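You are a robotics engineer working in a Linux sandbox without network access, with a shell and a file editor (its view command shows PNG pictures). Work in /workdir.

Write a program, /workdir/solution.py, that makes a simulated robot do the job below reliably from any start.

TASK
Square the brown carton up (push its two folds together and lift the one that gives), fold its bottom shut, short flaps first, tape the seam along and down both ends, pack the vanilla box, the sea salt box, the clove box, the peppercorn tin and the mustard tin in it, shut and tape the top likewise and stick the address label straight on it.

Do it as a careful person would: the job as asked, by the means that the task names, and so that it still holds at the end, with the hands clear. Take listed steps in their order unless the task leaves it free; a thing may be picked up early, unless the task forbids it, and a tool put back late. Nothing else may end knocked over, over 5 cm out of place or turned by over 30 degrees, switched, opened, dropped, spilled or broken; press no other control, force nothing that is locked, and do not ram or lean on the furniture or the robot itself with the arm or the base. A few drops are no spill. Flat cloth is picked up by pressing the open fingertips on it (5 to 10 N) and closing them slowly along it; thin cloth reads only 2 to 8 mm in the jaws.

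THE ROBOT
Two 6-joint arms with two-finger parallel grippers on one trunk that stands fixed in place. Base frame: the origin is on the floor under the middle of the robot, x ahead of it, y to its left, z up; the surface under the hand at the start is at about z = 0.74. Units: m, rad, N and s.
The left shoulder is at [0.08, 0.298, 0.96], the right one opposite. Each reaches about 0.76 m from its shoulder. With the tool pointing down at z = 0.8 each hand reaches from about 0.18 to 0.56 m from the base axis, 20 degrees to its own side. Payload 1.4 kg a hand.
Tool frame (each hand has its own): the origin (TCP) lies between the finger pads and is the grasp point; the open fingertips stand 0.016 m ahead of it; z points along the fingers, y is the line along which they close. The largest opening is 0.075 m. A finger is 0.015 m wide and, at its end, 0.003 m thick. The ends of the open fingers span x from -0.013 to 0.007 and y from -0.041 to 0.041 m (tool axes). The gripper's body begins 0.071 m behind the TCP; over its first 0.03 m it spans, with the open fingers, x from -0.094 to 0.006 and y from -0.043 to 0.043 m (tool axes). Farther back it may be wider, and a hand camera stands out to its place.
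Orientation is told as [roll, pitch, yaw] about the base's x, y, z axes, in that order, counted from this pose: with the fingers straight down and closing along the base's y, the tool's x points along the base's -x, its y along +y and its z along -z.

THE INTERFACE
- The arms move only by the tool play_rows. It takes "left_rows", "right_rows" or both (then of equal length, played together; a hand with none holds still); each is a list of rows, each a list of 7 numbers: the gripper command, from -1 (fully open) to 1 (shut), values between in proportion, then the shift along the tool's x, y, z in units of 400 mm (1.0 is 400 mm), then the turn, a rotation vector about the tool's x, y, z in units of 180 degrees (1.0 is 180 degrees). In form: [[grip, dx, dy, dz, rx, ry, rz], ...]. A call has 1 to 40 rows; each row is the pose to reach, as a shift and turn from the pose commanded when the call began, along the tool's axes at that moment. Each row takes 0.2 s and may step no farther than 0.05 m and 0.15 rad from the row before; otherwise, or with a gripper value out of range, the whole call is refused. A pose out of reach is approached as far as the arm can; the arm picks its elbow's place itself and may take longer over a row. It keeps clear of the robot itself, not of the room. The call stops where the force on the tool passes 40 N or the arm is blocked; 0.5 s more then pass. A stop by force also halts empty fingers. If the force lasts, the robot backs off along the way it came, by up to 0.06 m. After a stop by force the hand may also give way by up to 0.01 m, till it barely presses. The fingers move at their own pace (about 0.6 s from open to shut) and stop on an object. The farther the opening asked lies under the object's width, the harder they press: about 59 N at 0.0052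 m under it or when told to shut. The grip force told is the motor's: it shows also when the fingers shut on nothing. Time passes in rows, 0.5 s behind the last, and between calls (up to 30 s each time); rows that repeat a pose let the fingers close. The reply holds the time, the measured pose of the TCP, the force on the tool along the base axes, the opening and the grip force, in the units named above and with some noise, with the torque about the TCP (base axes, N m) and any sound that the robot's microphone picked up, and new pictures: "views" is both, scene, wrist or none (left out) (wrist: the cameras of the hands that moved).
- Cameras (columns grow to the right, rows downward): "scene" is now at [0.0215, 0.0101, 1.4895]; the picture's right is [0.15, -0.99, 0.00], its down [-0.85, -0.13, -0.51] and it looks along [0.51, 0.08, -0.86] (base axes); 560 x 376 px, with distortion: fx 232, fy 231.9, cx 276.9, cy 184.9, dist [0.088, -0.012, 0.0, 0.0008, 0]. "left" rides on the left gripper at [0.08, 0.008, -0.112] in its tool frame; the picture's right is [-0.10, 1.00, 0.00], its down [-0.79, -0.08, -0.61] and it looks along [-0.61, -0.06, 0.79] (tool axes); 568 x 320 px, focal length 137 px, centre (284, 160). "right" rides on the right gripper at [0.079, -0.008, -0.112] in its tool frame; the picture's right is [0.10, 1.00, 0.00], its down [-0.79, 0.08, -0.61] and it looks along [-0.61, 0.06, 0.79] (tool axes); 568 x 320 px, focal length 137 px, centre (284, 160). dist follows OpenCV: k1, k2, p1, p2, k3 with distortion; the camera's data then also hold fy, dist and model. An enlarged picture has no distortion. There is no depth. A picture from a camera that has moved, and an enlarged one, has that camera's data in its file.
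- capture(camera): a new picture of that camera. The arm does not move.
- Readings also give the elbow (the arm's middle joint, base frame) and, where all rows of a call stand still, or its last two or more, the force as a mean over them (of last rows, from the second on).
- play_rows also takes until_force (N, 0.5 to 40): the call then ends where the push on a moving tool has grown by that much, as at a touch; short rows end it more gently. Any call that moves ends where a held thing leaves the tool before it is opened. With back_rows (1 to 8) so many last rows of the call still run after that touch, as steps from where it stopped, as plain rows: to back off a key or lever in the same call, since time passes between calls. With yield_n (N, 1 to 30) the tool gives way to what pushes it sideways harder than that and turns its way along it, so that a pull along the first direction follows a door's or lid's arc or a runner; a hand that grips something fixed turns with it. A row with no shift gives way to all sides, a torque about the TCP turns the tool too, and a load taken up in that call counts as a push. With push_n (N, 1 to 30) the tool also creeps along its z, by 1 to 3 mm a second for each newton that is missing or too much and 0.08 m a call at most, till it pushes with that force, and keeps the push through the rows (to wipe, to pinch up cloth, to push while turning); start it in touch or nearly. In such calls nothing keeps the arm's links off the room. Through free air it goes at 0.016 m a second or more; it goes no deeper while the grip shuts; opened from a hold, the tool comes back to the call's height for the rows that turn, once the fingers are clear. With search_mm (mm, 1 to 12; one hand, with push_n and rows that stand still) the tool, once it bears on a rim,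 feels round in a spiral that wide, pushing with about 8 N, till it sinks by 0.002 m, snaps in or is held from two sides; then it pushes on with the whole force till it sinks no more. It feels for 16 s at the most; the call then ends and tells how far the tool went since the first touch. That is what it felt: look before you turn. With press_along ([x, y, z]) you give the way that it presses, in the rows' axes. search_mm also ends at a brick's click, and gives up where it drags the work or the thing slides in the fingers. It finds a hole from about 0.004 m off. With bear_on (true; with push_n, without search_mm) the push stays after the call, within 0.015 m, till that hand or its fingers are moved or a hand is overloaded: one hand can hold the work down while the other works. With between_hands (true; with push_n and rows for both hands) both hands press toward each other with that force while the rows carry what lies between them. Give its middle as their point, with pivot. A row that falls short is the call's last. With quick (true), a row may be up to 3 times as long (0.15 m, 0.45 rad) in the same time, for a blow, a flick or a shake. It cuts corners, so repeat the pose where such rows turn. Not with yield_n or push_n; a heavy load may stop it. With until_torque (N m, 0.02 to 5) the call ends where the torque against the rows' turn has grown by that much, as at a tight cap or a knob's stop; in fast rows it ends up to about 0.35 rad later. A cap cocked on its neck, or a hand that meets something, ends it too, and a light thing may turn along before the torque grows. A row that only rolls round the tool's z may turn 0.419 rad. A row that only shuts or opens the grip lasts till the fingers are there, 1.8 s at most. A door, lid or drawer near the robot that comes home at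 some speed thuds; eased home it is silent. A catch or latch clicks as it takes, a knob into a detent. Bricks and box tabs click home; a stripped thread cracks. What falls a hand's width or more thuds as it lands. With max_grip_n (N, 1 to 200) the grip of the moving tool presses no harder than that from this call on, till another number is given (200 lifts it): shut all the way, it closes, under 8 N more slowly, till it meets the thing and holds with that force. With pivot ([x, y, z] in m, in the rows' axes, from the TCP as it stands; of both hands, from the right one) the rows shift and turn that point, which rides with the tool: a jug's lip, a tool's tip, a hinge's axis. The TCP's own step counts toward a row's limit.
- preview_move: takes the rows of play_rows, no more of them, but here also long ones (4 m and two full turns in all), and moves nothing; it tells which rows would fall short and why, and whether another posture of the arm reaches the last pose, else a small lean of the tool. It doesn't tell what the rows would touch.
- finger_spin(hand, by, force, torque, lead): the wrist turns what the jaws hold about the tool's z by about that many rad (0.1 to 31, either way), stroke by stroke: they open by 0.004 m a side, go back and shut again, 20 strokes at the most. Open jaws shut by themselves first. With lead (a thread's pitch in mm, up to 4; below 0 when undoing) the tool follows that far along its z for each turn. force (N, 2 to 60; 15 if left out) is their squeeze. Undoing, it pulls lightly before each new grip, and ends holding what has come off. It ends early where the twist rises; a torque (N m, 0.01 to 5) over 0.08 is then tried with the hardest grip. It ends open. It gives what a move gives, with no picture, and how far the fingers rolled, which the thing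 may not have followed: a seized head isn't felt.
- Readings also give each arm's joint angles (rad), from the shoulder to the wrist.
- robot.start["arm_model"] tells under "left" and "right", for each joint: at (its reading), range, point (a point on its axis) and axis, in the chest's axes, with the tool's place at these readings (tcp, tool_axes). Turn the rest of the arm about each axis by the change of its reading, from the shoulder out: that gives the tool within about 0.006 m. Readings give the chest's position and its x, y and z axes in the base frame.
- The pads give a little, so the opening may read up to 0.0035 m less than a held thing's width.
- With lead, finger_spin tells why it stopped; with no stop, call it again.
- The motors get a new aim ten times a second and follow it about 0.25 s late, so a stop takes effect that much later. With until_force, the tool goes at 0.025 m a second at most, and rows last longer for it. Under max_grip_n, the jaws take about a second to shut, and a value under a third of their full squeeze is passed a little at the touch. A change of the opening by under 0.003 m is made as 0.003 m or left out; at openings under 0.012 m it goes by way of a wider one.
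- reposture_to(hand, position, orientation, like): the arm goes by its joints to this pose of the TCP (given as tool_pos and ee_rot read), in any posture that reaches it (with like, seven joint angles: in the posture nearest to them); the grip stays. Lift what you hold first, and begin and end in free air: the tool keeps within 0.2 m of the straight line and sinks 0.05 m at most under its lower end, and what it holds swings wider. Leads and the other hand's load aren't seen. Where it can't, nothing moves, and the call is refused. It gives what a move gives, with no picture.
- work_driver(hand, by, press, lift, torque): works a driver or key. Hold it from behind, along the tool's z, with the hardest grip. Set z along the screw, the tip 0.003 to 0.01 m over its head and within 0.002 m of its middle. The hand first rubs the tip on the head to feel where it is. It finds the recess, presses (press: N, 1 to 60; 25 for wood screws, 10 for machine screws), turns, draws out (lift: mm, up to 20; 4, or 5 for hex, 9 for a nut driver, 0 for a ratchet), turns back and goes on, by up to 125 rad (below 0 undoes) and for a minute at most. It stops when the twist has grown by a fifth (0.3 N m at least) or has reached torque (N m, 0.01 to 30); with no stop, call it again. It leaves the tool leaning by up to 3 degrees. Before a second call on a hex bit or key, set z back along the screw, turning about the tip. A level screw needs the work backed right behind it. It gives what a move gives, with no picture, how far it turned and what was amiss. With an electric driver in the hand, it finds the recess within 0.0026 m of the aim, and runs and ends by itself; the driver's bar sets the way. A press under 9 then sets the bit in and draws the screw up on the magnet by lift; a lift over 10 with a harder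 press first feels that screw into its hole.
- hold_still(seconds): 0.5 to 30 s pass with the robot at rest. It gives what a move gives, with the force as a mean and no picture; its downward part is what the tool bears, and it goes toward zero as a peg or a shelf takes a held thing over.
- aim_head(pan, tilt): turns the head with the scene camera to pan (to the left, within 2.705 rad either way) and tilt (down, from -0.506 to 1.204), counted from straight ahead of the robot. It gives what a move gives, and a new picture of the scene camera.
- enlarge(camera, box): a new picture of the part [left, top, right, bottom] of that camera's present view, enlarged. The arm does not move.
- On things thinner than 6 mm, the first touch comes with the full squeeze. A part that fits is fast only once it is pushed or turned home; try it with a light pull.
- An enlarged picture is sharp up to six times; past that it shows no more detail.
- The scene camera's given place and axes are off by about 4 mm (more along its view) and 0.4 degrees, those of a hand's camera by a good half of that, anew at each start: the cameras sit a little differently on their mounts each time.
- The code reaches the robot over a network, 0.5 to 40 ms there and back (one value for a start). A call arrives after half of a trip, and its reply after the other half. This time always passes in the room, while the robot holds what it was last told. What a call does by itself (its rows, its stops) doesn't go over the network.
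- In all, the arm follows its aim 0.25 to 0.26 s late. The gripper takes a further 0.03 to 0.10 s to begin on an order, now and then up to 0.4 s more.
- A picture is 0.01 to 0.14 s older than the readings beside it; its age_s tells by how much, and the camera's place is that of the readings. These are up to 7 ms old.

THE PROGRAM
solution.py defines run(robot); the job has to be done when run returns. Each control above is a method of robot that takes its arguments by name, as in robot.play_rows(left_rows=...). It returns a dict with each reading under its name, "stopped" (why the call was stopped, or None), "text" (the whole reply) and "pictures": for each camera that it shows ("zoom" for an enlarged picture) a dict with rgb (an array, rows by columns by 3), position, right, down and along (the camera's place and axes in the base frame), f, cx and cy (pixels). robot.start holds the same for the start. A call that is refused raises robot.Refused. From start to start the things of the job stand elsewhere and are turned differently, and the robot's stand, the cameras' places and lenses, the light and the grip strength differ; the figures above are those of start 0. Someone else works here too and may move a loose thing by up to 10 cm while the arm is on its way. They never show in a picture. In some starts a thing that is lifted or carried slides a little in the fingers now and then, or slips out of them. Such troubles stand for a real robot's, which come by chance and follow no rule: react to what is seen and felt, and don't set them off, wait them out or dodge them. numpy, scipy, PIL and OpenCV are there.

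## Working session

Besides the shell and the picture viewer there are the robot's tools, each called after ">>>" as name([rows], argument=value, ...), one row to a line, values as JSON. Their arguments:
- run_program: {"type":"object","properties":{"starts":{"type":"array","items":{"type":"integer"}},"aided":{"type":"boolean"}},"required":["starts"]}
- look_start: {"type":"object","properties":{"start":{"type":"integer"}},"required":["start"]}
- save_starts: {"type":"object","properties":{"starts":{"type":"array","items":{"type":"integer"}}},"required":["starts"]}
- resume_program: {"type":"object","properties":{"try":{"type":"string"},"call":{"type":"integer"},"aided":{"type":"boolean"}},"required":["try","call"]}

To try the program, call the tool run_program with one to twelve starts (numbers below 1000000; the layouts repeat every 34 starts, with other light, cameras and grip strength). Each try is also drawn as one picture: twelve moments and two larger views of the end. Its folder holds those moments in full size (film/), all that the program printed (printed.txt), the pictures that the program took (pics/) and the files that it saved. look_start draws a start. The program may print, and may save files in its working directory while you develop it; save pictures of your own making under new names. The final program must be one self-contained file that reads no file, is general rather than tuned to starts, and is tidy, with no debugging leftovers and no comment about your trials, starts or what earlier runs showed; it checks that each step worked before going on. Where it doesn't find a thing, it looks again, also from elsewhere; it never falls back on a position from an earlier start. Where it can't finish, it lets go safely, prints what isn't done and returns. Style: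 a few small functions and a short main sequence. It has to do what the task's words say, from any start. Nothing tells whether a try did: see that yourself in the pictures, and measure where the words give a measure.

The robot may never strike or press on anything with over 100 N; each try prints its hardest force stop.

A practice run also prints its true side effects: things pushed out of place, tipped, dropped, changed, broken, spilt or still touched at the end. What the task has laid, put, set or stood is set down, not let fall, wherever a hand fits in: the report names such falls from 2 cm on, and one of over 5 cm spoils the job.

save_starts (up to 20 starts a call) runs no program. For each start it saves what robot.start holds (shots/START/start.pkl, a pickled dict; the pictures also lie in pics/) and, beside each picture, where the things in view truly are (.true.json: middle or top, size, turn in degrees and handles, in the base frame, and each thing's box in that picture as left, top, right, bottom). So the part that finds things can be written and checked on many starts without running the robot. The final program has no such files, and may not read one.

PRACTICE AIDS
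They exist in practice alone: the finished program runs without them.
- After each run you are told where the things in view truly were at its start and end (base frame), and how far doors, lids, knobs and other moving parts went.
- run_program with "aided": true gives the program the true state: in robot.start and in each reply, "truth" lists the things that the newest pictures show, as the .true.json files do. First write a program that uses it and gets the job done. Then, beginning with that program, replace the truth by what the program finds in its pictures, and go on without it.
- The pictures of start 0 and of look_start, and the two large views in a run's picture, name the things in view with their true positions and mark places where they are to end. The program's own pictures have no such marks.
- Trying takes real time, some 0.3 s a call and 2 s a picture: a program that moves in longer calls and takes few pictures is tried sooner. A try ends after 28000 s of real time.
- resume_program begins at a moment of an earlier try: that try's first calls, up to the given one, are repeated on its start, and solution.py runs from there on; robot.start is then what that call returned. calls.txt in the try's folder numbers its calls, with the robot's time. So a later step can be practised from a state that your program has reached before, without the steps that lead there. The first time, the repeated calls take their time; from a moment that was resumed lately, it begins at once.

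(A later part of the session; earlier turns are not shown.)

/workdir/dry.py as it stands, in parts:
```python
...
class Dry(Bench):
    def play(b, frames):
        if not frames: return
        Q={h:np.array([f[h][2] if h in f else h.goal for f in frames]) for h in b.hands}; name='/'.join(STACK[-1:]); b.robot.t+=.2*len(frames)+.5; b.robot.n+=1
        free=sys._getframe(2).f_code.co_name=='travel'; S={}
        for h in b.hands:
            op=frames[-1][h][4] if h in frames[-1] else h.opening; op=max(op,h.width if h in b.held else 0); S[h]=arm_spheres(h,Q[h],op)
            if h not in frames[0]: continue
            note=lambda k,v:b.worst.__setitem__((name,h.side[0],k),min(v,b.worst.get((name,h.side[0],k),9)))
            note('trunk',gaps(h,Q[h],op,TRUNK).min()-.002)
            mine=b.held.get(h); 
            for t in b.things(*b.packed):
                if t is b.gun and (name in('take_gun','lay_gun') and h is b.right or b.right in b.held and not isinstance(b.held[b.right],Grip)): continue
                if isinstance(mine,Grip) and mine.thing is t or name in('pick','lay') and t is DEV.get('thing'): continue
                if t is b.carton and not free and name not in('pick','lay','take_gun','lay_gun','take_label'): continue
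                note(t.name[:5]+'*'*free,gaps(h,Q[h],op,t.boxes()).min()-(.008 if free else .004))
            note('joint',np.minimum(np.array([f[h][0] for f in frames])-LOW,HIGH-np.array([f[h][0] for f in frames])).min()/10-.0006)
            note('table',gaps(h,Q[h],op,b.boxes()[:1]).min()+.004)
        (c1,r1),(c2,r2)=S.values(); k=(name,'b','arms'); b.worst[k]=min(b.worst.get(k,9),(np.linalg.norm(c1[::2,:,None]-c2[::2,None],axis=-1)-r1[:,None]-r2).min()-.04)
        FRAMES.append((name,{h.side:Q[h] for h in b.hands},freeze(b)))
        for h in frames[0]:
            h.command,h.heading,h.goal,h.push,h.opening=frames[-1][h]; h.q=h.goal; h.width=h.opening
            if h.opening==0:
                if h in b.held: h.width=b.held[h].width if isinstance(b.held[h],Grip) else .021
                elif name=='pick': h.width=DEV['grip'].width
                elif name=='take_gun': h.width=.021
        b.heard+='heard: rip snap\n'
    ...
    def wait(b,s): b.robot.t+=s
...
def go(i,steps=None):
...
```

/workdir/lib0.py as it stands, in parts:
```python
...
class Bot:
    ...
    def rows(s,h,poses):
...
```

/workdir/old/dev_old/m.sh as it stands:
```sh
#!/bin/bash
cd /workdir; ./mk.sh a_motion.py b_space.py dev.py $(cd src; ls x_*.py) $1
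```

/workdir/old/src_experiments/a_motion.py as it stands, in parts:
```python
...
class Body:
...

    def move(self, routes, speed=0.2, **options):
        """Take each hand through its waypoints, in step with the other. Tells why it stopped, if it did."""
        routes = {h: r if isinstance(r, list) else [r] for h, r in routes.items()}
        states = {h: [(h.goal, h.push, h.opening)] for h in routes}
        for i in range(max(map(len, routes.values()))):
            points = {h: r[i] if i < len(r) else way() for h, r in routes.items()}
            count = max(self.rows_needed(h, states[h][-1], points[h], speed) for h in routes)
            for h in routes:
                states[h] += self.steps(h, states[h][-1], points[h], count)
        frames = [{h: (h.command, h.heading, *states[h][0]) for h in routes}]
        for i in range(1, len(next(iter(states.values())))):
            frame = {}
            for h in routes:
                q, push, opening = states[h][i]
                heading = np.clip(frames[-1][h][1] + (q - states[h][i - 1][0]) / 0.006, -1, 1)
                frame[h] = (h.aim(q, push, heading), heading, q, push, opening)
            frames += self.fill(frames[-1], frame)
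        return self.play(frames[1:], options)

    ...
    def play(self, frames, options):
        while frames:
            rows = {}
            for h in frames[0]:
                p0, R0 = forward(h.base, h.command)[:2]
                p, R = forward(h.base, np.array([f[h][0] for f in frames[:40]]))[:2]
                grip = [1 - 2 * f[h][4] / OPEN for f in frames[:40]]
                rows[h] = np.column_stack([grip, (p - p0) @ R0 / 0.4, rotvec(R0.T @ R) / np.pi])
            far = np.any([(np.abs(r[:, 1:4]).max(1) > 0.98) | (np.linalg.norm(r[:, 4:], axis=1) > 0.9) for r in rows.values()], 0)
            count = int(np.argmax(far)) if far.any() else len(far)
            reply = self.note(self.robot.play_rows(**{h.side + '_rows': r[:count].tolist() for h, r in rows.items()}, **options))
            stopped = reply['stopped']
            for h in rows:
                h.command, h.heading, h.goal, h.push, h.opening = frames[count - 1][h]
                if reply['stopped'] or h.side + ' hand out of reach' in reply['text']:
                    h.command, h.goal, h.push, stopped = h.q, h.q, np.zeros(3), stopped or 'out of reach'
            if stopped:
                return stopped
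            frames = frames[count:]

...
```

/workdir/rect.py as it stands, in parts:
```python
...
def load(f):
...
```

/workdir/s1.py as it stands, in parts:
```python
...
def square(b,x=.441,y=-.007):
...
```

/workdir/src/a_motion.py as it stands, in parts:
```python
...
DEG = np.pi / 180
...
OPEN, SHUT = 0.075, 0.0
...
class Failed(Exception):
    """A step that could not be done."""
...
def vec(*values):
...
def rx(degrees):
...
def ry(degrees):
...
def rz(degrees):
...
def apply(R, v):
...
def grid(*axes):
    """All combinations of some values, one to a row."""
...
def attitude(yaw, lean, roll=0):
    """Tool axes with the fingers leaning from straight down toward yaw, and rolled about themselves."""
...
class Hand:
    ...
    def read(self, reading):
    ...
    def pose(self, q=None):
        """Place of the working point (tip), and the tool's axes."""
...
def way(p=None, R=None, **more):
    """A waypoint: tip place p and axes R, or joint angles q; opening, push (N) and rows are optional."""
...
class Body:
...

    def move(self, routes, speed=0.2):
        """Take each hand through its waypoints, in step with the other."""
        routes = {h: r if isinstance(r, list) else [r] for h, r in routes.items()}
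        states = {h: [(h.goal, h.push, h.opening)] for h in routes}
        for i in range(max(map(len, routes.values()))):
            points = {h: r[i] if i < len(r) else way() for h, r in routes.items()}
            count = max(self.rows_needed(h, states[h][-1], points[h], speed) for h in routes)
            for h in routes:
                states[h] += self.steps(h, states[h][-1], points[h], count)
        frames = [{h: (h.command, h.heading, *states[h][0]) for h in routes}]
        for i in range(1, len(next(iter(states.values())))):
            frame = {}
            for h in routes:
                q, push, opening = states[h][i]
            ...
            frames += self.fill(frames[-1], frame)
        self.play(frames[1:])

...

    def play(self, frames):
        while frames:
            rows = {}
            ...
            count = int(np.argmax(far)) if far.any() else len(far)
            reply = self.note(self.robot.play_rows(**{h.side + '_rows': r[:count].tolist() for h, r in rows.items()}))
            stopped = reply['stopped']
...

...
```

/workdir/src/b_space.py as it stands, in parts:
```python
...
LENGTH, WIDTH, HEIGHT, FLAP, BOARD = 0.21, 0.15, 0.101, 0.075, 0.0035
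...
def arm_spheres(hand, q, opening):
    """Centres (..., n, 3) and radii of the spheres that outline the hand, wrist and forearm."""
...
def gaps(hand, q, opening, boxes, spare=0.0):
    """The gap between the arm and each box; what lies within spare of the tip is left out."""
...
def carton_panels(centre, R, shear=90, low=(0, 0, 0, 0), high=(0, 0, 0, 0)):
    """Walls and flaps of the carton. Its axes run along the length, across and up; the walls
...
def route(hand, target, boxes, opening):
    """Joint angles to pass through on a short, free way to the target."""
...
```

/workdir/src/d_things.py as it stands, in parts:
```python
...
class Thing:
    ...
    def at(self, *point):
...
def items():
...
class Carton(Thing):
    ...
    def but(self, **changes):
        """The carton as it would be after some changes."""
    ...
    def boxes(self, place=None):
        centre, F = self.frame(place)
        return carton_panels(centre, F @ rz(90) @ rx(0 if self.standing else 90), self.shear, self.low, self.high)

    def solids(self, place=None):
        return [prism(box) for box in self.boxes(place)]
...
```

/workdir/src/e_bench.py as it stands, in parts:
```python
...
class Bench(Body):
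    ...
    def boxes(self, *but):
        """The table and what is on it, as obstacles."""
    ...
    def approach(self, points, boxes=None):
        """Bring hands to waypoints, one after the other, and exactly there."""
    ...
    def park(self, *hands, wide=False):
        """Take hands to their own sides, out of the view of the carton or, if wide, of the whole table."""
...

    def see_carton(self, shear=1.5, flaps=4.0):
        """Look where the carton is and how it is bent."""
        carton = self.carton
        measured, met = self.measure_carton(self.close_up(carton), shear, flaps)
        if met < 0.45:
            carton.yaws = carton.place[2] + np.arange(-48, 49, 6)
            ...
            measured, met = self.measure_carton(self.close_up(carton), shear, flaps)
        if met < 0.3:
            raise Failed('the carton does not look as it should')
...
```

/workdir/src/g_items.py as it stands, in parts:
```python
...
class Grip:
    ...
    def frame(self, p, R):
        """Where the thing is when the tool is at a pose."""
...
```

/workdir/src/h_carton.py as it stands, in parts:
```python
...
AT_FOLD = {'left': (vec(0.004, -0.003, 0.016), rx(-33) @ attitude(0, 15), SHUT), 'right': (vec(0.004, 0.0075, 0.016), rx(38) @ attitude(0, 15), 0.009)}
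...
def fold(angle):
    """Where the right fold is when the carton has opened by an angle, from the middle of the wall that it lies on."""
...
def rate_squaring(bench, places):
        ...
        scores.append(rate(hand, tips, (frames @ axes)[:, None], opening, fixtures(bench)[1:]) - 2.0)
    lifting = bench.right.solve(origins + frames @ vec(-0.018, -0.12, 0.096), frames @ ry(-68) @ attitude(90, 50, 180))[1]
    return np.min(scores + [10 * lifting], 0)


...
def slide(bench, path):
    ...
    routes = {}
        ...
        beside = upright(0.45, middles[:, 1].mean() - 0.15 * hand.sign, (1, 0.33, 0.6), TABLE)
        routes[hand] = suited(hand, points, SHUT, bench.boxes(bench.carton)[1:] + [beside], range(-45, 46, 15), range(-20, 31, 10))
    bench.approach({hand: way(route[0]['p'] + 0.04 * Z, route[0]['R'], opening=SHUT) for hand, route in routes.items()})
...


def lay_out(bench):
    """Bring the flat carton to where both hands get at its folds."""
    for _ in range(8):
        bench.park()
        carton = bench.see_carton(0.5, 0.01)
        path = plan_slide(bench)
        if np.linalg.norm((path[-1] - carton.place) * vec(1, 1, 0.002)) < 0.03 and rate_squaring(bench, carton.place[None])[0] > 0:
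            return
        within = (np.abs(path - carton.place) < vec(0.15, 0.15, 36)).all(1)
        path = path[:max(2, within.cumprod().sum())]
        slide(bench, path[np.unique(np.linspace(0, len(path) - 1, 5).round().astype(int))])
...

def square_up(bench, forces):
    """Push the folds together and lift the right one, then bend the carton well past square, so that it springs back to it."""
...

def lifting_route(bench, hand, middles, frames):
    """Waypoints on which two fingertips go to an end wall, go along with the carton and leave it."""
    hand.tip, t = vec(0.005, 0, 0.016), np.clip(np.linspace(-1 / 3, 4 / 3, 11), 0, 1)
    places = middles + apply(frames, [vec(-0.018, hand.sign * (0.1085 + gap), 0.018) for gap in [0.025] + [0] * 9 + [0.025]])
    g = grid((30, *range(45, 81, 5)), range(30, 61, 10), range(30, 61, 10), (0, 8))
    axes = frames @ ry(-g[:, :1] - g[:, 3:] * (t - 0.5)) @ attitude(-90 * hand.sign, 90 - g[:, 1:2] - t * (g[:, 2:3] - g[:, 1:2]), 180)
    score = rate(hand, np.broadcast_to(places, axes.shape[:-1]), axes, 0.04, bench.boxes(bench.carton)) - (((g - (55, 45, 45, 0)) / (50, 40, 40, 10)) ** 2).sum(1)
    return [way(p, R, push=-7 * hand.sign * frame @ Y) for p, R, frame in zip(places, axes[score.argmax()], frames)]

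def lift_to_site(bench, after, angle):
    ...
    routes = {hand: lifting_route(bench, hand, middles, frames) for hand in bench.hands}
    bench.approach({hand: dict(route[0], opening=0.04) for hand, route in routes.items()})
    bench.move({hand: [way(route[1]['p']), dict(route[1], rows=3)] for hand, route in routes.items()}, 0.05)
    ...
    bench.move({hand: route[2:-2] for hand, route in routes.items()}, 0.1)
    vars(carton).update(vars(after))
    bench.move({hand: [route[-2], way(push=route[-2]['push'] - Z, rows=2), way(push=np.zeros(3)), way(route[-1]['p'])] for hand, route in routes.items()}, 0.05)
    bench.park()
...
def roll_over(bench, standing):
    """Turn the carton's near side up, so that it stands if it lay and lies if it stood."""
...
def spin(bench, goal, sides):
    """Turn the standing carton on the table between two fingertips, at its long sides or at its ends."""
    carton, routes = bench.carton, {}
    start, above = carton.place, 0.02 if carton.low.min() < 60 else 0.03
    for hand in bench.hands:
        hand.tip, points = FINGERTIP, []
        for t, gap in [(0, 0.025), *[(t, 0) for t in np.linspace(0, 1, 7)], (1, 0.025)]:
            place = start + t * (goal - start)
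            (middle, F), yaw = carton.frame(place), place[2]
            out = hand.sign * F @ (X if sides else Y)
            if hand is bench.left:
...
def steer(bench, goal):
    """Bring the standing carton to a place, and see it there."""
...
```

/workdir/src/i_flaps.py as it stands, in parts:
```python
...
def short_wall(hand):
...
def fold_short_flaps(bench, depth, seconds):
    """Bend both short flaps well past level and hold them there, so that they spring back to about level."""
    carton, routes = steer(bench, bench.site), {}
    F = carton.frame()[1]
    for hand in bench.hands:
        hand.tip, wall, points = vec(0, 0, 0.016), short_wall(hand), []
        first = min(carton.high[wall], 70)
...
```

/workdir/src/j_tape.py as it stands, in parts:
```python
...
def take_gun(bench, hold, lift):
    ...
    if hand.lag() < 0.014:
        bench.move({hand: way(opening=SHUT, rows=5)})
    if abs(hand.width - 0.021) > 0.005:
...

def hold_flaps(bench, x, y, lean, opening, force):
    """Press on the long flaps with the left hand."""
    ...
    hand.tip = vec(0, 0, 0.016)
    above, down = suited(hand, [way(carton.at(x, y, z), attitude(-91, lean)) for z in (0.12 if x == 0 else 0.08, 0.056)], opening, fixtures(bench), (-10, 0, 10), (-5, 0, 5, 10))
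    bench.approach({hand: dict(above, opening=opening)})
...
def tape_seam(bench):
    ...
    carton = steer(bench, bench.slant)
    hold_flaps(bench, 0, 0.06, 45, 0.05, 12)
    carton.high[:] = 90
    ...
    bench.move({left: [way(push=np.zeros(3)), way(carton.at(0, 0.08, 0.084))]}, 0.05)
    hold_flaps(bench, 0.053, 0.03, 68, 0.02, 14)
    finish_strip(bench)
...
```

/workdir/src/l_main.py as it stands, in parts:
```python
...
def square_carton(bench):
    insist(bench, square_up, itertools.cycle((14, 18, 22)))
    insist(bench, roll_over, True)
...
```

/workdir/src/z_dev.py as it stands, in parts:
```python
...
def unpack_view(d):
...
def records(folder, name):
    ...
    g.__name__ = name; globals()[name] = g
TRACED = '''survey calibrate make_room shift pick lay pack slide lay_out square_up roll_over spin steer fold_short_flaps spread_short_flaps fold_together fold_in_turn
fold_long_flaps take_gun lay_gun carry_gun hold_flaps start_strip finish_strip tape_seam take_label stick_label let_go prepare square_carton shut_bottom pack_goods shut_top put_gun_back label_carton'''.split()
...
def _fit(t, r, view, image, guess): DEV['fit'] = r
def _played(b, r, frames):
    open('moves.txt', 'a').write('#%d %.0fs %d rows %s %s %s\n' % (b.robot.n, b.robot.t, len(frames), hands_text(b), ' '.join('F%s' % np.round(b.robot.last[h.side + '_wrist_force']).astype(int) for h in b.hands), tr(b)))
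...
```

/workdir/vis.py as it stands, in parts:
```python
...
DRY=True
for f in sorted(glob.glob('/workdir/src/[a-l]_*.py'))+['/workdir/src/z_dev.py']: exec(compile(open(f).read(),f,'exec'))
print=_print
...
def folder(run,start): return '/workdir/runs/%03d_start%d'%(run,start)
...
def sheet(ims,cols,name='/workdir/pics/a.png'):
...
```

```bash
cd /workdir && awk '/^#(9[6-9]|10[0-9]|11[0-2]) /' runs/055_start36/moves.txt | sed 's/bot.*//' | cut -c1-200; echo; awk '/^#(16[0-9]|17[0-6]) /' runs/055_start41/moves.txt | sed 's/bot.*//' | cut -c1-200; cat old/dev_old/x_turn.py | cut -c1-220
```

```text
#96 230s 16 rows L[0.435 0.19  0.835] e[ 1 -1 -2] w40 R[ 0.332 -0.308  1.03 ] e[5 0 5] w8 F[0 0 3] F[1 1 1] TRUE[0.463 0.058 0.819] y4.6 up+y tilt0 sh87.5 
#97 234s 18 rows L[0.435 0.191 0.835] e[ 1  0 -2] w40 R[ 0.456 -0.075  0.837] e[1 1 0] w40 F[0 0 1] F[ 1 -1  3] TRUE[0.463 0.058 0.819] y4.7 up+y tilt0 sh87.5 
#98 235s 2 rows L[0.434 0.191 0.836] e[ 0  0 -1] w40 R[ 0.454 -0.074  0.837] e[0 1 1] w40 F[ 2 -1  0] F[ 1 -1  0] TRUE[0.463 0.058 0.819] y4.7 up+y tilt0 sh87.5 
#99 237s 6 rows L[0.435 0.165 0.837] e[-1 -1  0] w40 R[ 0.448 -0.049  0.836] e[-4  1  0] w40 F[-1  7  1] F[ 0 -8  0] TRUE[0.463 0.058 0.819] y4.7 up+y tilt0 sh89.9 
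#100 239s 7 rows L[0.429 0.106 0.86 ] e[-3 -3  3] w40 R[ 0.434 -0.108  0.856] e[2 1 0] w40 F[-2  8  2] F[ 2 -5 -3] TRUE[0.452 0.012 0.829] y2.9 up+y tilt6 sh98.6 
#101 242s 10 rows L[0.435 0.135 0.838] e[3 2 2] w40 R[ 0.433 -0.134  0.836] e[ 1 -1 -1] w40 F[ 0 -1 -3] F[-1  0 -1] TRUE[0.459 0.02  0.819] y2.6 up+y tilt0 sh103.4 
#102 246s 18 rows L[0.323 0.313 1.042] e[3 3 2] w40 R[ 0.433 -0.135  0.836] e[ 1 -1 -1] w40 F[2 0 1] F[-2  2 -2] TRUE[0.459 0.02  0.819] y2.5 up+y tilt0 sh103.4 
#103 250s 16 rows L[0.323 0.313 1.042] e[3 3 2] w40 R[ 0.321 -0.311  1.039] e[ 1 -1 -1] w40 F[ 0 -1  0] F[ 1  1 -3] TRUE[0.459 0.02  0.819] y2.6 up+y tilt0 sh103.4 
#105 254s 18 rows L[0.435 0.155 0.837] e[0 1 0] w40 R[ 0.328 -0.309  1.025] e[ 1 -1  0] w40 F[1 0 1] F[ 0  1 -2] TRUE[0.459 0.02  0.819] y2.6 up+y tilt0 sh103.4 
#106 259s 19 rows L[0.434 0.154 0.837] e[0 1 0] w40 R[ 0.443 -0.112  0.836] e[-2  1 -1] w40 F[1 0 2] F[-2  0  4] TRUE[0.459 0.02  0.819] y2.7 up+y tilt0 sh101.0 
#107 260s 2 rows L[0.434 0.154 0.837] e[0 1 0] w40 R[ 0.444 -0.113  0.834] e[-1  0 -2] w40 F[1 0 2] F[-1 -1 -3] TRUE[0.459 0.02  0.819] y2.7 up+y tilt0 sh101.0 
#108 261s 6 rows L[0.433 0.127 0.837] e[-3 -2  1] w40 R[ 0.443 -0.087  0.837] e[-1  1  1] w40 F[-1  6  1] F[-1 -8  2] TRUE[0.459 0.02  0.819] y2.9 up+y tilt0 sh89.9 
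#109 266s 19 rows L[0.471 0.096 0.916] e[  3 -13  12] w40 R[ 0.463 -0.1    0.906] e[-5  8  2] w40 F[2 2 2] F[-4 -2 -1] TRUE[0.466 0.061 0.875] y10.1 up+y tilt30 sh125.2 
#110 269s 11 rows L[0.471 0.135 0.882] e[ 3  2 -1] w40 R[ 0.469 -0.134  0.887] e[1 0 3] w40 F[-5 -1  1] F[-4  1  1] TRUE[0.466 0.047 0.819] y7.3 up+y tilt0 sh110.8 
#111 274s 23 rows L[0.324 0.311 1.043] e[4 1 3] w40 R[ 0.469 -0.134  0.887] e[1 0 3] w40 F[1 1 3] F[-3  1  1] TRUE[0.466 0.047 0.819] y7.3 up+y tilt0 sh110.8 
#112 279s 24 rows L[0.324 0.311 1.043] e[4 1 3] w40 R[ 0.318 -0.312  1.042] e[-2 -2  2] w40 F[ 1 -1  2] F[1 2 3] TRUE[0.466 0.047 0.819] y7.3 up+y tilt0 sh110.8 

#160 343s 22 rows L[0.319 0.118 0.834] e[ 1  2 -3] w40 R[ 0.328 -0.308  1.025] e[1 0 0] w10 F[1 1 2] F[2 1 2] TRUE[ 0.364 -0.01   0.819] y10.8 up+y tilt0 sh87.5 
#161 346s 16 rows L[0.318 0.117 0.834] e[ 0  1 -2] w40 R[ 0.367 -0.144  0.836] e[-2  2  0] w40 F[0 0 0] F[ 2 -2  0] TRUE[ 0.364 -0.01   0.819] y10.7 up+y tilt0 sh87.5 
#162 348s 2 rows L[0.319 0.117 0.837] e[1 0 1] w40 R[ 0.367 -0.144  0.836] e[-2  1 -1] w40 F[ 0  1 -2] F[ 0  0 -1] TRUE[ 0.364 -0.01   0.819] y10.7 up+y tilt0 sh87.5 
#163 349s 6 rows L[0.322 0.09  0.839] e[ 0 -2  3] w40 R[ 0.362 -0.12   0.838] e[-3  1  1] w40 F[-2  8 -2] F[ 2 -6  0] TRUE[ 0.364 -0.009  0.819] y10.5 up+y tilt0 sh89.9 
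#164 352s 7 rows L[0.404 0.107 0.856] e[-3 -2 -1] w40 R[ 0.401 -0.106  0.857] e[-6  2  0] w40 F[-3  5  1] F[ 1 -8  3] TRUE[0.428 0.001 0.839] y-0.4 up+y tilt6 sh89.9 
#165 354s 10 rows L[0.408 0.135 0.838] e[1 2 1] w40 R[ 0.407 -0.136  0.836] e[ 0 -2  0] w40 F[ 0 -1 -3] F[-1  2 -3] TRUE[0.429 0.003 0.819] y0.2 up+y tilt0 sh90.7 
#166 358s 16 rows L[0.317 0.311 1.045] e[-3  1  5] w40 R[ 0.407 -0.135  0.836] e[ 0 -2  0] w40 F[-1 -2 -3] F[ 0  1 -3] TRUE[0.429 0.003 0.818] y0.1 up+y tilt0 sh90.7 
#167 362s 16 rows L[0.317 0.311 1.045] e[-3  1  5] w40 R[ 0.321 -0.311  1.039] e[ 1 -1 -1] w40 F[-1 -1 -1] F[ 0  2 -3] TRUE[0.429 0.003 0.819] y0.2 up+y tilt0 sh90.7 
#169 366s 18 rows L[0.406 0.136 0.838] e[1 1 2] w40 R[ 0.329 -0.309  1.025] e[ 1 -1 -1] w40 F[0 0 3] F[ 0  1 -1] TRUE[0.429 0.003 0.819] y0.3 up+y tilt0 sh90.7 
#170 371s 18 rows L[0.406 0.136 0.838] e[1 0 1] w40 R[ 0.409 -0.132  0.838] e[0 0 2] w40 F[0 0 2] F[ 1 -1  3] TRUE[0.429 0.003 0.819] y0.2 up+y tilt0 sh90.7 
#171 372s 2 rows L[0.405 0.135 0.836] e[0 0 0] w40 R[ 0.407 -0.132  0.835] e[-2  0 -2] w40 F[0 0 2] F[-2 -1  2] TRUE[0.429 0.003 0.819] y0.2 up+y tilt0 sh90.7 
#172 373s 6 rows L[0.403 0.108 0.837] e[-3 -2  0] w40 R[ 0.405 -0.105  0.835] e[-4  2 -1] w40 F[-1  7 -2] F[ 0 -6 -1] TRUE[0.428 0.003 0.819] y0.3 up+y tilt0 sh90.1 
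#173 378s 19 rows L[0.439 0.103 0.903] e[-4 -5 -1] w40 R[ 0.445 -0.106  0.901] e[ 2  3 -2] w40 F[-6  2  1] F[ 2 -3 -1] TRUE[0.407 0.024 0.879] y11.5 up-z tilt8 sh105.0 
#174 381s 11 rows L[0.444 0.135 0.883] e[1 1 0] w40 R[ 0.445 -0.135  0.882] e[ 2 -2 -1] w40 F[-4 -2 -1] F[-3  1  1] TRUE[0.405 0.021 0.866] y12.6 up-z tilt0 sh104.3 
#175 386s 25 rows L[0.322 0.311 1.043] e[2 1 3] w40 R[ 0.445 -0.135  0.882] e[ 2 -2 -1] w40 F[ 2 -1  2] F[-3  2  2] TRUE[0.404 0.021 0.866] y12.8 up-z tilt0 sh104.3 
#176 392s 25 rows L[0.322 0.311 1.043] e[2 1 3] w40 R[ 0.323 -0.311  1.041] e[ 3 -1  1] w40 F[0 0 2] F[ 2 -1  2] TRUE[0.405 0.021 0.866] y12.6 up-z tilt0 sh104.3 
MIRROR = np.diag([1., -1, 1])
def mirror(R): return MIRROR @ R @ MIRROR
def roll_over(b, to, z1, psi=30, gam=-25, squeeze=7, off=(0, 0), lift=.905, opening=.04, tag='turned'):
    L, R = b.hands
    C, F0, panels = cart(b)
    Rg = ry(psi) @ rx(-90) @ DOWN @ ry(gam); G = {L: Rg, R: mirror(Rg)}
    def both(C, F, gap=0., push=0., **k):
        return {h: way(C + F @ V(off[0], h.sign*(.1085 + gap), off[1]), F @ G[h], push=-push*h.sign*(F @ Y), **k) for h in b.hands}
    def go(legs, v): return b.move({h: [l[h] for l in legs] for h in b.hands}, v)
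    for h in b.hands:
        h.tip = V(.005, 0, .016); w = both(C, F0, .03)[h]; travel(b, h, w['p'], w['R'], panels, opening)
    b.settle(L, R)
    go([both(C, F0), both(C, F0, 0, squeeze, rows=3)], .05); show(b); print(tr(b))
    up = lambda t: V(*(C[:2] + t*(np.array(to) - C[:2])), lift)
    go([both(up(0), F0, 0, squeeze)] + [both(up(t), rz((1 - t)*np.degrees(rotvec(F0)[2])) @ ry(90*t), 0, squeeze) for t in np.linspace(0, 1, 7)[1:]], .1); show(b); print(tr(b))
    go([both(V(*to, z1), ry(90), 0, squeeze)], .05); print(tr(b))
    go([both(V(*to, z1), ry(90), 0, 0), both(V(*to, z1), ry(90), .04)], .05)
    snap(b, tag, V(*to, .87))
    if os.environ.get('DRY'): os.environ['DRYC'] = str((*to, z1, 0))
```

```bash
cd /workdir && cat old/dev_old/x_tape.py | cut -c1-240; grep -n "def hold" -A12 old/dev_old/x_flap.py old/dev_old/x_top.py old/dev_old/x_spin.py | cut -c1-240; awk '/^#(269|27[0-3]) /' runs/055_start41/moves.txt | cut -c1-230
```

```text
def taper(b):
    L, R = b.hands; C, F = b.C, b.F; G = b.G
    def at(y, z, d, fy=0, fz=0, **k): return way(C + F @ V(-.002, y, .054 + z), F @ gun_axes(d) @ G, push=F @ V(0, fy, fz), **k)
    def go(tag, *ws, v=.04, pic=False):
        b.move({R: list(ws)}, v); p = F.T @ (R.pose()[0] - C) - V(0, 0, .054); Gm = F.T @ R.pose()[1] @ G.T; r = b.robot.last
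        print(tag, (p*1e3).round(0), 'd%.0f' % np.degrees(np.arctan2(-Gm[1, 0], -Gm[2, 0])), 'F', R.force().round(0))
        if pic: savepic(tag, b.robot.enlarge(camera='scene', box=boxat(b.scene, V(.42, p[1], .92 + p[2]), .1))['pictures']['zoom'])
        return 'snap' in r['text']
    return at, go
def fetch_gun(b, first=True):
    L, R = b.hands; b.C, b.F, b.P = C, F, P = cart(b)
    if first: gun_carry(b, R, -.075, ry(-18) @ DOWN, (.38, -.46), 55, lift=.05)
    G = ry(-8) @ DOWN @ rz(180)
    gun_carry(b, R, -.052, G, None, 0, lift=.12)
    R.tip = R.tip + G.T @ GUN_ROLLER; b.G = G
    q = R.solve(C + F @ V(0, -.135, .1), F @ gun_axes(5) @ G)[0]
    b.move({R: way(q=q)}, .12); b.settle(R)
def tape(b):
    L, R = b.hands; b.C, b.F, P = C, F, P = cart(b); at, go = taper(b)
    go('b0', at(-.135, -.05, 3), at(-.1205, -.05, 3), at(-.1205, -.05, 3, 8), at(-.1205, -.05, 3, 8, rows=3))
    go('b1', at(-.1205, -.006, 3, 8))
    go('b2', at(-.1205, .0, 3, 2), at(-.115, .02, 3, 0), at(-.095, .02, 0), at(-.095, .012, 0, 0, -7))
    go('b3', at(-.02, .012, 0, 0, -7), pic=True); print(tr(b))
    top = lambda x, y, z: C + F @ V(x, y, .054 + z)
    b.move({L: [way(push=(0, 0, 0)), way(top(0, .08, .03))]}, .05)
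    b.move({L: [way(top(.06, .08, .05), att(-92, 68, 0), opening=.02), way(top(.053, .03, .025))]}, .12); b.settle(L)
    b.move({L: [way(top(.053, .03, .003)), way(push=(0, 0, -14))]}, .05); show(b, hs='L')
    checkpoint(b, 'half')
    go('b4', at(.05, .012, 5, 0, -7), at(.102, .012, 25, 0, -7), pic=True); print(tr(b))
    go('b5', at(.105, .012, 25, 0, 0), at(.128, .012, 45), at(.132, -.012, 55)); print(tr(b))
    checkpoint(b, 'over')
    b.move({R: [at(.1205, -.012, 55), at(.1205, -.012, 55, -8)], L: [way(), way(push=F @ V(0, 6, -14))]}, .03); go('b6', way()); print(tr(b))
    go('b7', at(.1205, -.05, 55, -8), pic=True); print(tr(b))
    for d in (45, 38, 30, 22):
        if go('c%d' % d, at(.1205, -.05, d, -8), v=.03): break
    b.move({R: [way(push=(0, 0, 0)), at(.15, -.04, 30)], L: way(push=(0, 0, -10))}, .04)
    go('e', at(.15, .05, 20), at(-.1, .08, 10), v=.1); snap(b, 'd', C, .13)
    checkpoint(b, 'cut')
old/dev_old/x_flap.py:32:def hold_flaps(b, y=.06, force=12):
old/dev_old/x_flap.py-33-    L, R = b.hands; C, F, P = cart(b); L.tip = V(0, 0, .016)
old/dev_old/x_flap.py-34-    travel(b, L, C + F @ V(0, y, .12), F @ att(-80, 45, 0), P, .05); b.settle(L)
old/dev_old/x_flap.py-35-    b.move({L: [way(C + F @ V(0, y, .056), push=(0, 0, -8)), way(push=(0, 0, -force))]}, .05); print('held', tr(b)); show(b, hs='L')
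--
old/dev_old/x_spin.py:31:def hold_flaps(b, y=.06, force=12):
old/dev_old/x_spin.py-32-    L, R = b.hands; C, F, P = cart(b); L.tip = V(0, 0, .016)
old/dev_old/x_spin.py-33-    travel(b, L, C + F @ V(0, y, .12), F @ att(-90, 45, 0), P, .05); b.settle(L)
old/dev_old/x_spin.py-34-    b.move({L: [way(C + F @ V(0, y, .056), push=(0, 0, -8)), way(push=(0, 0, -force))]}, .05); print('held', tr(b)); show(b, hs='L')
#269 646s 13 rows L[0.435 0.038 0.986] e[ 1 -1  0] w50 R[ 0.319 -0.31   1.037] e[-1  0 -3] w60 F[-5  2 -2] F[0 0 1] TRUE[0.487 0.017 0.866] y65.4 up-z tilt0 sh92.6 bot 53,91,53,91 top ?,-1,?,?
#270 647s 2 rows L[0.434 0.038 0.983] e[ 0 -1 -2] w50 R[ 0.319 -0.31   1.037] e[-1  0 -3] w60 F[ 3 -1  2] F[ 0 -2  2] TRUE[0.487 0.017 0.866] y65.4 up-z tilt0 sh92.6 bot 53,91,53,91 top ?,-1,?,?
#271 650s 9 rows L[0.425 0.031 0.949] e[-9 -8 28] w49 R[ 0.319 -0.31   1.037] e[-1  0 -3] w60 F[-1  3 22] F[ 0 -1  2] TRUE[0.483 0.007 0.866] y65.3 up-z tilt0 sh92.6 bot 55,91,58,91 top ?,-1,?,?
#272 651s 4 rows L[0.424 0.029 0.956] e[-1 -2  7] w50 R[ 0.319 -0.31   1.034] e[ 0  0 -3] w60 F[-3  2 -1] F[1 0 2] TRUE[0.484 0.01  0.866] y67.9 up-z tilt0 sh92.6 bot 54,91,54,91 top ?,-1,?,?
#273 654s 14 rows L[0.32  0.311 1.044] e[0 1 4] w50 R[ 0.319 -0.31   1.034] e[ 0  0 -3] w60 F[1 0 3] F[ 1 -1  2] TRUE[0.482 0.026 0.866] y61.6 up-z tilt0 sh92.5 bot 53,91,50,? top 1,-1,?,?
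```

```bash
cd /workdir
python - <<'E'
import re
def sub(f,a,b,n=1):
    s=open('src/'+f).read(); assert s.count(a)>=1,(f,a); open('src/'+f,'w').write(s.replace(a,b) if n==0 else s.replace(a,b,n))
sub('a_motion.py','def move(self, routes, speed=0.2):','def move(self, routes, speed=0.2, **options):')
sub('a_motion.py','self.play(frames[1:])','self.play(frames[1:], **options)')
sub('a_motion.py','def play(self, frames):','def play(self, frames, **options):')
sub('a_motion.py',"for h, r in rows.items()}))","for h, r in rows.items()}, **options))")
sub('g_items.py',"bench.move({hand: way(opening=SHUT, rows=5)})","bench.move({hand: way(opening=SHUT, rows=6)}, max_grip_n=16)")
sub('j_tape.py',"bench.move({hand: way(opening=SHUT, rows=5)})","bench.move({hand: way(opening=SHUT, rows=5)}, max_grip_n=200)")
sub('h_carton.py',"[beside], range(-45, 46, 15), range(-20, 31, 10))","[beside], range(-45, 46, 15), range(-16, 9, 8))")
s=open('src/h_carton.py').read()
a=s.index('def square_up'); b=s.index('def lifting_route')
s=s[:a]+'''def on_table(carton, point):
    return carton.at(*point - (BOARD + WIDTH / 2) * Z)


def meet_folds(bench, start):
    """Set a fingertip behind the left fold and push the carton against it with another. Gives how far that one lies off its fold."""
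    (left, right), carton = bench.hands, bench.carton
    F = carton.frame()[1]
    outside = {left: on_table(carton, vec(0.004, LENGTH / 2 + 0.008, 0.002)), right: on_table(carton, fold(start) + vec(0.004, -0.012, 0))}
    for hand in outside:
        hand.tip = AT_FOLD[hand.side][0]
    bench.approach({hand: way(outside[hand] + 0.025 * Z, F @ AT_FOLD[hand.side][1], opening=AT_FOLD[hand.side][2]) for hand in outside})
    bench.move({hand: way(outside[hand], push=-1.5 * Z * (hand is left or start < 8)) for hand in outside}, 0.05)
    raised = (right.pose()[0] - outside[right])[2] + 0.001
    carton.place = carton.place + F @ vec(0, (left.pose()[0] - outside[left]) @ F @ Y + 0.011, 0)
    end = on_table(carton, fold(start)) + raised * Z
    bench.move({right: [way(outside[right] + raised * Z, push=np.zeros(3)), way(end), way(push=F @ (4 * Y))]}, 0.03)
    bench.move({left: way(push=F @ vec(0, -6, -2)), right: way(push=F @ (6 * Y))})
    return raised * Z + F @ Y * ((right.pose()[0] - end) @ F @ Y)


def open_tube(bench, start, force):
    """Push the folds together and lift the right one till the carton is square."""
    (left, right), carton = bench.hands, bench.carton
    offset, F = meet_folds(bench, start), carton.frame()[1]
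    apart = lambda: np.linalg.norm(left.pose()[0] - right.pose()[0])
    chord = lambda angle: np.linalg.norm(fold(angle) - vec(0, LENGTH / 2, 0.002))

    def bend(angles, force):
        pushes = [F @ rx(-angle) @ vec(0, np.interp(angle, [20, 40, 60], [force, min(force, 7), 3.5]), 1.5) for angle in angles]
        bench.move({right: [way(on_table(carton, fold(angle)) + offset, push=push) for angle, push in zip(angles, pushes)],
                    left: [way(push=-push * vec(1, 1, 0) - 2 * Z) for push in pushes]}, 0.05)

    slack = apart() - chord(start)
    if start < 40:
        bend([start + 3, *np.arange(start + 3, 44, 3), 44], force)
        if abs(apart() - chord(44) - slack) > 0.013:
            bend([30, 20, 10, 3], 3)
            raise Failed('the folds did not give')
    bend(np.arange(np.clip(start, 44, 86) + 4, 93, 4), force)


def square_up(bench, forces):
    """Open the carton and bend it well past square, so that it springs back to square."""
    (left, right), carton = bench.hands, bench.carton
    bench.park()
    if bench.see_carton(25, 0.01 if carton.shear > 170 else 3).shear > 170:
        carton.shear = 178.0
        lay_out(bench)
    open_tube(bench, 180 - carton.shear, next(forces))
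    F, carton.shear = carton.frame()[1], 88.0
    bench.move({left: [way(push=np.zeros(3)), way(on_table(carton, vec(-0.01, LENGTH / 2 + 0.03, 0.03)))]})
    bench.park(left)
    press = lambda angle, force: way(on_table(carton, fold(angle)), push=force * F @ vec(0, 0.2 - np.cos(angle * DEG), -np.sin(angle * DEG)))
    bench.move({right: [press(angle, 4) for angle in range(96, 137, 4)]})
    bench.wait(30)
    bench.move({right: [press(angle, 1) for angle in range(130, 105, -4)]})
    bench.move({right: [way(on_table(carton, fold(100) + 0.012 * Z), push=np.zeros(3)), way(on_table(carton, fold(90) + vec(0, -0.07, 0.04)))]}, 0.05)
    bench.park()
    if abs(bench.see_carton(25).shear - 90) > 8:
        raise Failed('the carton does not stay square')


'''+s[b:]
open('src/h_carton.py','w').write(s)
sub('l_main.py','(14, 18, 22)','(18, 22, 25)')
sub('h_carton.py',"range(30, 61, 10), range(30, 61, 10), (0, 8))","(26, 32, 38), (26, 32, 38), (0, 8))")
sub('h_carton.py',"(g - (55, 45, 45, 0))","(g - (55, 32, 32, 0))")
sub('h_carton.py',"axes, 0.04, bench.boxes(bench.carton))","axes, 0.05, bench.boxes(bench.carton))")
sub('h_carton.py',"push=-7 * hand.sign * frame @ Y)","push=-9 * hand.sign * frame @ Y)")
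sub('h_carton.py',"dict(route[0], opening=0.04)","dict(route[0], opening=0.05)")
sub('h_carton.py',"frames @ ry(-68) @ attitude(90, 50, 180)","frames @ ry(-68) @ attitude(90, 52, 180)")
sub('h_carton.py',"""    vars(carton).update(vars(after))
""","""    before = carton.but(place=after.place)
    vars(carton).update(vars(after))
""")
sub('h_carton.py',"""    bench.park()
    bench.see_carton(3)
""","""    bench.park()
    try:
        bench.see_carton()
    except Failed:
        vars(carton).update(vars(before))
        raise
""")
sub('e_bench.py',"""    def see_carton(self, shear=1.5, flaps=4.0):
        \"\"\"Look where the carton is and how it is bent.\"\"\"
        carton = self.carton
""","""    def see_carton(self, shear=None, flaps=4.0):
        \"\"\"Look where the carton is and how it is bent.\"\"\"
        carton = self.carton
        shear = shear or (1.5 if max(carton.low.min(), carton.high[1]) > 60 else 8)
""")
sub('e_bench.py',"if met < 0.45:","if met < 0.6:")
sub('e_bench.py',"if met < 0.3:","if met < 0.55:")
sub('d_things.py',"""        centre, F = self.frame(place)
        return carton_panels(centre, F @ rz(90) @ rx(0 if self.standing else 90), self.shear, self.low, self.high)""","""        centre, F = self.frame(place)
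        if not self.standing:
            return carton_panels(centre, F @ rz(90) @ rx(90), self.shear, self.low, self.high)
        return carton_panels(centre - F @ Y * WIDTH / 2 * np.cos(self.shear * DEG), F @ rz(90), self.shear, self.low, self.high)""")
sub('i_flaps.py',"""    carton, routes = steer(bench, bench.site), {}
    F = carton.frame()[1]
    for hand in bench.hands:
        hand.tip, wall, points = vec(0, 0, 0.016), short_wall(hand), []""","""    carton, routes = bench.carton, {}
    if carton.low.min() > 60:
        steer(bench, bench.site)
    else:
        roll_over(bench, True)
    F = carton.frame()[1]
    for hand in bench.hands:
        hand.tip, wall, points = vec(0, 0, 0.016), short_wall(hand), []""")
sub('j_tape.py',"def hold_flaps(bench, x, y, lean, opening, force):","def hold_flaps(bench, x, y, axes, opening, force):")
sub('j_tape.py',"attitude(-91, lean)) for z","axes) for z")
sub('j_tape.py',"hold_flaps(bench, 0, 0.06, 45, 0.05, 12)","hold_flaps(bench, 0, 0.06, carton.frame()[1] @ attitude(-90, 45), 0.05, 12)")
sub('j_tape.py',"hold_flaps(bench, 0.053, 0.03, 68, 0.02, 14)","hold_flaps(bench, 0.053, 0.03, attitude(-92, 68), 0.02, 14)")
sub('z_dev.py',"def _played(b, r, frames):","def _played(b, r, frames, **k):")
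sub('z_dev.py',"lay_out square_up roll_over","lay_out square_up open_tube lift_to_site roll_over")
s=open('dry.py').read().replace('def play(b, frames):','def play(b, frames, **k):'); open('dry.py','w').write(s)
E
cat all.sh; ./all.sh 4 0 2 3 5 9 10 18 19 2>&1 | cut -c1-330
```

```text
#!/bin/bash
# ./all.sh steps [layouts]
S=$1; shift; L=${@:-$(python -c "import pickle;print(*sorted(pickle.load(open('/workdir/layouts.pkl','rb'))))")}
echo $L | tr ' ' '\n' | ONCE=1 xargs -P2 -I{} sh -c "python dry.py $S {} 2>&1 | tail -3 | tr '\n' ' ' | sed 's/^ */{}: /' > /tmp/dry_{}.txt; echo >> /tmp/dry_{}.txt"
for i in $L; do cat /tmp/dry_$i.txt; done
0: 0 ok t462 cpu16 site [0.42  0.005] [ 0.485  0.005 65.   ] [ 0.44 -0.44 40.  ] shift3 slide1 spin2 | take_gun:r:addre-1 finish_strip:b:arms-25 
2: 2 ok t429 cpu12 site [0.45 0.  ] [ 0.485  0.    65.   ] [ 0.52 -0.5  40.  ] shift2 spin2 | take_gun:r:addre-1 finish_strip:b:arms-25 
3: 3 ok t510 cpu20 site [0.42 0.  ] [ 0.485  0.    62.   ] [ 0.46 -0.5  40.  ] shift6 slide1 spin2 | slide:r:addre-4 lift_to_site:r:addre*-10 lift_to_site:r:addre-1 finish_strip:b:arms-25 
5: 5 ok t488 cpu18 site [0.42 0.04] [ 0.485 -0.005 65.   ] [ 0.5  -0.44 50.  ] shift3 slide2 spin2 | finish_strip:b:arms-25 
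9: 9 ok t483 cpu19 site [0.425 0.   ] [ 0.49  0.   65.  ] [ 0.48 -0.5  40.  ] shift4 slide1 spin2 | lift_to_site:r:addre*-12 lift_to_site:r:addre-3 finish_strip:b:arms-25 
10: 10 ok t495 cpu21 site [0.435 0.095] [ 0.485  0.05  65.   ] [ 0.46 -0.4  50.  ] shift4 slide1 spin2 | slide:r:addre-14 lift_to_site:r:addre*-26 lift_to_site:r:addre-23 finish_strip:b:arms-25 
18: 18 ok t497 cpu20 site [0.39  0.075] [ 0.455  0.03  65.   ] [ 0.46 -0.4  50.  ] shift4 slide2 spin2 | lift_to_site:r:addre*-1 finish_strip:r:trunk-3 finish_strip:b:arms-25 
19: 19 ok t451 cpu16 site [0.42 0.03] [ 0.485  0.    65.   ] [ 0.46 -0.46 60.  ] shift2 slide1 spin2 | lift_to_site:r:addre*-8 finish_strip:b:arms-25 
```

```bash
cd /workdir && cat > t2.py <<'E'
from dry import *
def armgap(b,Q,ops=(.02,.021)):
    (c1,r1),(c2,r2)=[arm_spheres(h,Q[h.side],o) for h,o in zip(b.hands,ops)]
    d=np.linalg.norm(c1[:,:,None]-c2[:,None],axis=-1)-r1[:,None]-r2
    k=np.unravel_index(d.argmin(),d.shape); return d.min(),k,len(r1),len(r2),c1[k[0],k[1]]
b=go(int(sys.argv[1]),4)
for name,Q,st in FRAMES:
    s=pickle.loads(st)
    for h,d in zip(b.hands,s['hands']): vars(h).update(d)
    if name=='finish_strip': print(name,*armgap(b,Q))
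    if name=='lift_to_site':
        g=gaps(b.right,Q['right'],.05,b.label.boxes()).min(-1)
        if g.min()<.006: print(name,(g*1e3).round(),s['carton']['place'],b.right.pose(Q['right'][-1])[0], b.right.pose(Q['right'][-1])[1][:,2])
print(b.label.place)
E
python t2.py 10; python t2.py 9 | grep -v finish
```

```text
10 ok t495 cpu19 site [0.435 0.095] [ 0.485  0.05  65.   ] [ 0.46 -0.4  50.  ] shift4 slide1 spin2 | slide:r:addre-14 lift_to_site:r:addre*-26 lift_to_site:r:addre-23 finish_strip:b:arms-25
lift_to_site [98. 89. 81. 74. 68. 63. 60. 49. 37. 25. 14.  4.  1.] [ 0.378  0.251 10.   ] [ 0.417 -0.013  0.857] [ 0.435  0.788 -0.435]
lift_to_site [ -9. -14. -14. -14. -14. -14. -14. -14. -19. -19. -19.] [0.435 0.095 0.   ] [ 0.417 -0.038  0.837] [ 0.435  0.788 -0.435]
lift_to_site [-19. -19. -19. -19. -19. -19. -19. -19. -19. -19. -19. -19. -19. -19. -19. -19. -19. -19. -19. -19. -19.] [0.435 0.095 0.   ] [ 0.417 -0.038  0.837] [ 0.435  0.788 -0.435]
lift_to_site [  1.  28.  55.  66.  79.  92. 103. 106. 112. 117. 124. 131. 138. 146. 155. 163. 173. 184. 197. 206. 214.] [0.435 0.095 0.   ] [ 0.32 -0.31  1.04] [ 0.683  0.183 -0.707]
lift_to_site [206. 197. 184. 171. 160. 151. 141. 131. 122. 113. 105.  97.  89.  82.  78.  69.  54.  41.  28.  16.  -4. -18.] [0.435 0.095 0.   ] [ 0.417 -0.039  0.836] [ 0.404  0.788 -0.465]
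lift_to_site [-18. -18. -14. -14. -14. -14.] [0.435 0.095 0.   ] [ 0.417 -0.014  0.837] [ 0.404  0.788 -0.465]
lift_to_site [ 2. 15. 28. 41. 51. 61. 72. 79. 86. 94. 92. 91. 89. 84. 79. 74. 66. 57. 49.] [0.435 0.095 0.   ] [ 0.453 -0.013  0.903] [-0.404  0.788 -0.465]
finish_strip 0.014960120333161206 (np.int64(7), np.int64(1), np.int64(114)) 115 127 [0.468 0.108 0.934]
finish_strip 0.07139101029529321 (np.int64(4), np.int64(3), np.int64(114)) 115 127 [0.468 0.115 0.918]
finish_strip 0.07260644227072702 (np.int64(0), np.int64(3), np.int64(114)) 115 127 [0.468 0.115 0.918]
finish_strip 0.06147663096374745 (np.int64(7), np.int64(49), np.int64(108)) 115 127 [0.454 0.147 0.999]
finish_strip 0.035411457400031696 (np.int64(9), np.int64(17), np.int64(114)) 115 127 [0.465 0.125 0.956]
[ 0.4   -0.203 -7.   ]
lift_to_site [19.  9.  9.  9.  9.  9.  9.  9.  9.  5.  1.] [0.425 0.    0.   ] [ 0.407 -0.133  0.837] [ 0.308  0.788 -0.533]
lift_to_site [1. 1. 1. 1. 1. 1. 1. 1. 1. 1. 1. 1. 1. 1. 1. 1. 1. 1.] [0.425 0.    0.   ] [ 0.407 -0.133  0.837] [ 0.308  0.788 -0.533]
lift_to_site [205. 186. 169. 154. 139. 126. 113. 102.  94.  88.  82.  70.  56.  40.  29.  20.   3.  -4.] [0.425 0.    0.   ] [ 0.407 -0.134  0.837] [ 0.533  0.788 -0.308]
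lift_to_site [ 2.  9. 10. 10. 10. 10.] [0.425 0.    0.   ] [ 0.407 -0.109  0.836] [ 0.533  0.788 -0.308]
[ 0.47  -0.303  2.918]
```

```bash
cd /workdir && python - <<'E'
def sub(f,a,b,n=1):
    s=open('src/'+f).read(); assert s.count(a)>=1,(f,a); open('src/'+f,'w').write(s.replace(a,b) if n==0 else s.replace(a,b,n))
sub('h_carton.py',"""    places = middles + apply(frames, [vec(-0.018, hand.sign * (0.1085 + gap), 0.018) for gap in [0.025] + [0] * 9 + [0.025]])
""","""    near, up = (0.035, 0.018) if bench.carton.standing else (0.018, 0.04)
    places = middles + apply(frames, [vec(-near, hand.sign * (0.1085 + gap), up) for gap in [0.022] + [0] * 9 + [0.022]])
""")
sub('h_carton.py',"g = grid((30, *range(45, 81, 5)),","g = grid((15, 30, *range(40, 81, 5)),")
sub('h_carton.py',"vec(-0.018, -0.12, 0.096)","vec(-0.018, -0.12, 0.118)")
sub('h_carton.py',"[beside], range(-45, 46, 15), range(-16, 9, 8))","[beside], range(-75, 76, 15), range(-24, 9, 8))")
s=open('dry.py').read().replace("(np.linalg.norm(c1[::2,:,None]-c2[::2,None],axis=-1)-r1[:,None]-r2).min()-.04)","(np.linalg.norm(c1[::2,:,None]-c2[::2,None],axis=-1)-r1[:,None]-r2+.03*((np.arange(len(r2))>=len(r2)-8-len(b.right.load))&(np.arange(len(r2))<len(r2)-8))).min()-.04)"); open('dry.py','w').write(s)
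E
./all.sh 5 3 9 10 18 19 0 2>&1 | cut -c1-330
```

```text
3: 3 ok t765 cpu34 site [0.42 0.  ] [ 0.485  0.    62.   ] [ 0.46 -0.5  40.  ] shift7 slide1 spin4 | lay:l:carto-5 slide:r:addre-4 lift_to_site:r:addre*-35 lift_to_site:r:addre-25 
9: 9 ok t725 cpu31 site [0.425 0.   ] [ 0.49  0.   65.  ] [ 0.48 -0.5  40.  ] shift4 slide1 spin4 | lay:l:carto-14 lift_to_site:r:addre*-39 lift_to_site:r:addre-31 
10: 10 ok t738 cpu39 site [0.435 0.095] [ 0.485  0.05  65.   ] [ 0.46 -0.4  50.  ] shift4 slide1 spin4 | lay:l:carto-5 slide:r:addre-14 lift_to_site:r:addre*-17 lift_to_site:r:addre-26 
18: 18 ok t741 cpu38 site [0.39  0.075] [ 0.455  0.03  65.   ] [ 0.46 -0.4  50.  ] shift5 slide1 spin4 | lay:l:carto-5 lift_to_site:r:addre*-45 lift_to_site:r:addre-36 finish_strip:r:trunk-3 
19: 19 ok t700 cpu34 site [0.42 0.03] [ 0.485  0.    65.   ] [ 0.46 -0.46 60.  ] shift2 slide1 spin4 | lay:l:carto-5 lift_to_site:r:addre*-43 lift_to_site:r:addre-33 
0: 0 ok t768 cpu40 site [0.42  0.005] [ 0.485  0.005 65.   ] [ 0.44 -0.44 40.  ] shift7 slide1 spin4 | lay:l:carto-5 lift_to_site:r:addre*-3 lift_to_site:r:addre-4 take_gun:r:addre-1 
```

```bash
cd /workdir && cat > t3.py <<'E'
from vis import *
f=folder(int(sys.argv[1]),int(sys.argv[2])); ns=[int(x) for x in sys.argv[3:]]
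ims=[(np.clip(unpack_view(v).rgb,0,1)**.8*255).astype('u1') for n,v,*r in records(f,'cartons') if n in ns]
sheet(ims,2)
E
python t3.py 55 36 95 104 113 120; python - <<'E'
import pickle
d=pickle.load(open('/workdir/layouts.pkl','rb'))[2]; print(d)
E
```

```text
{'low': array([ 0.34 , -0.652]), 'high': array([0.9  , 0.544]), 'carton': array([0.45982876, 0.04492201, 5.        ]), 'places': [array([ 0.7435295 ,  0.10085555, -4.75439262]), array([ 0.62120629, -0.45158582,  7.55811123]), array([ 0.683, -0.312, 15.   ]), array([  0.485,   0.243, -90.   ]), array([   0.586,    0.288, -109.   ]), array([ 0.622,  0.393, 25.   ]), array([ 0.607,  0.178, 97.   ]), array([  0.4  ,   0.292, 102.   ])]}
```

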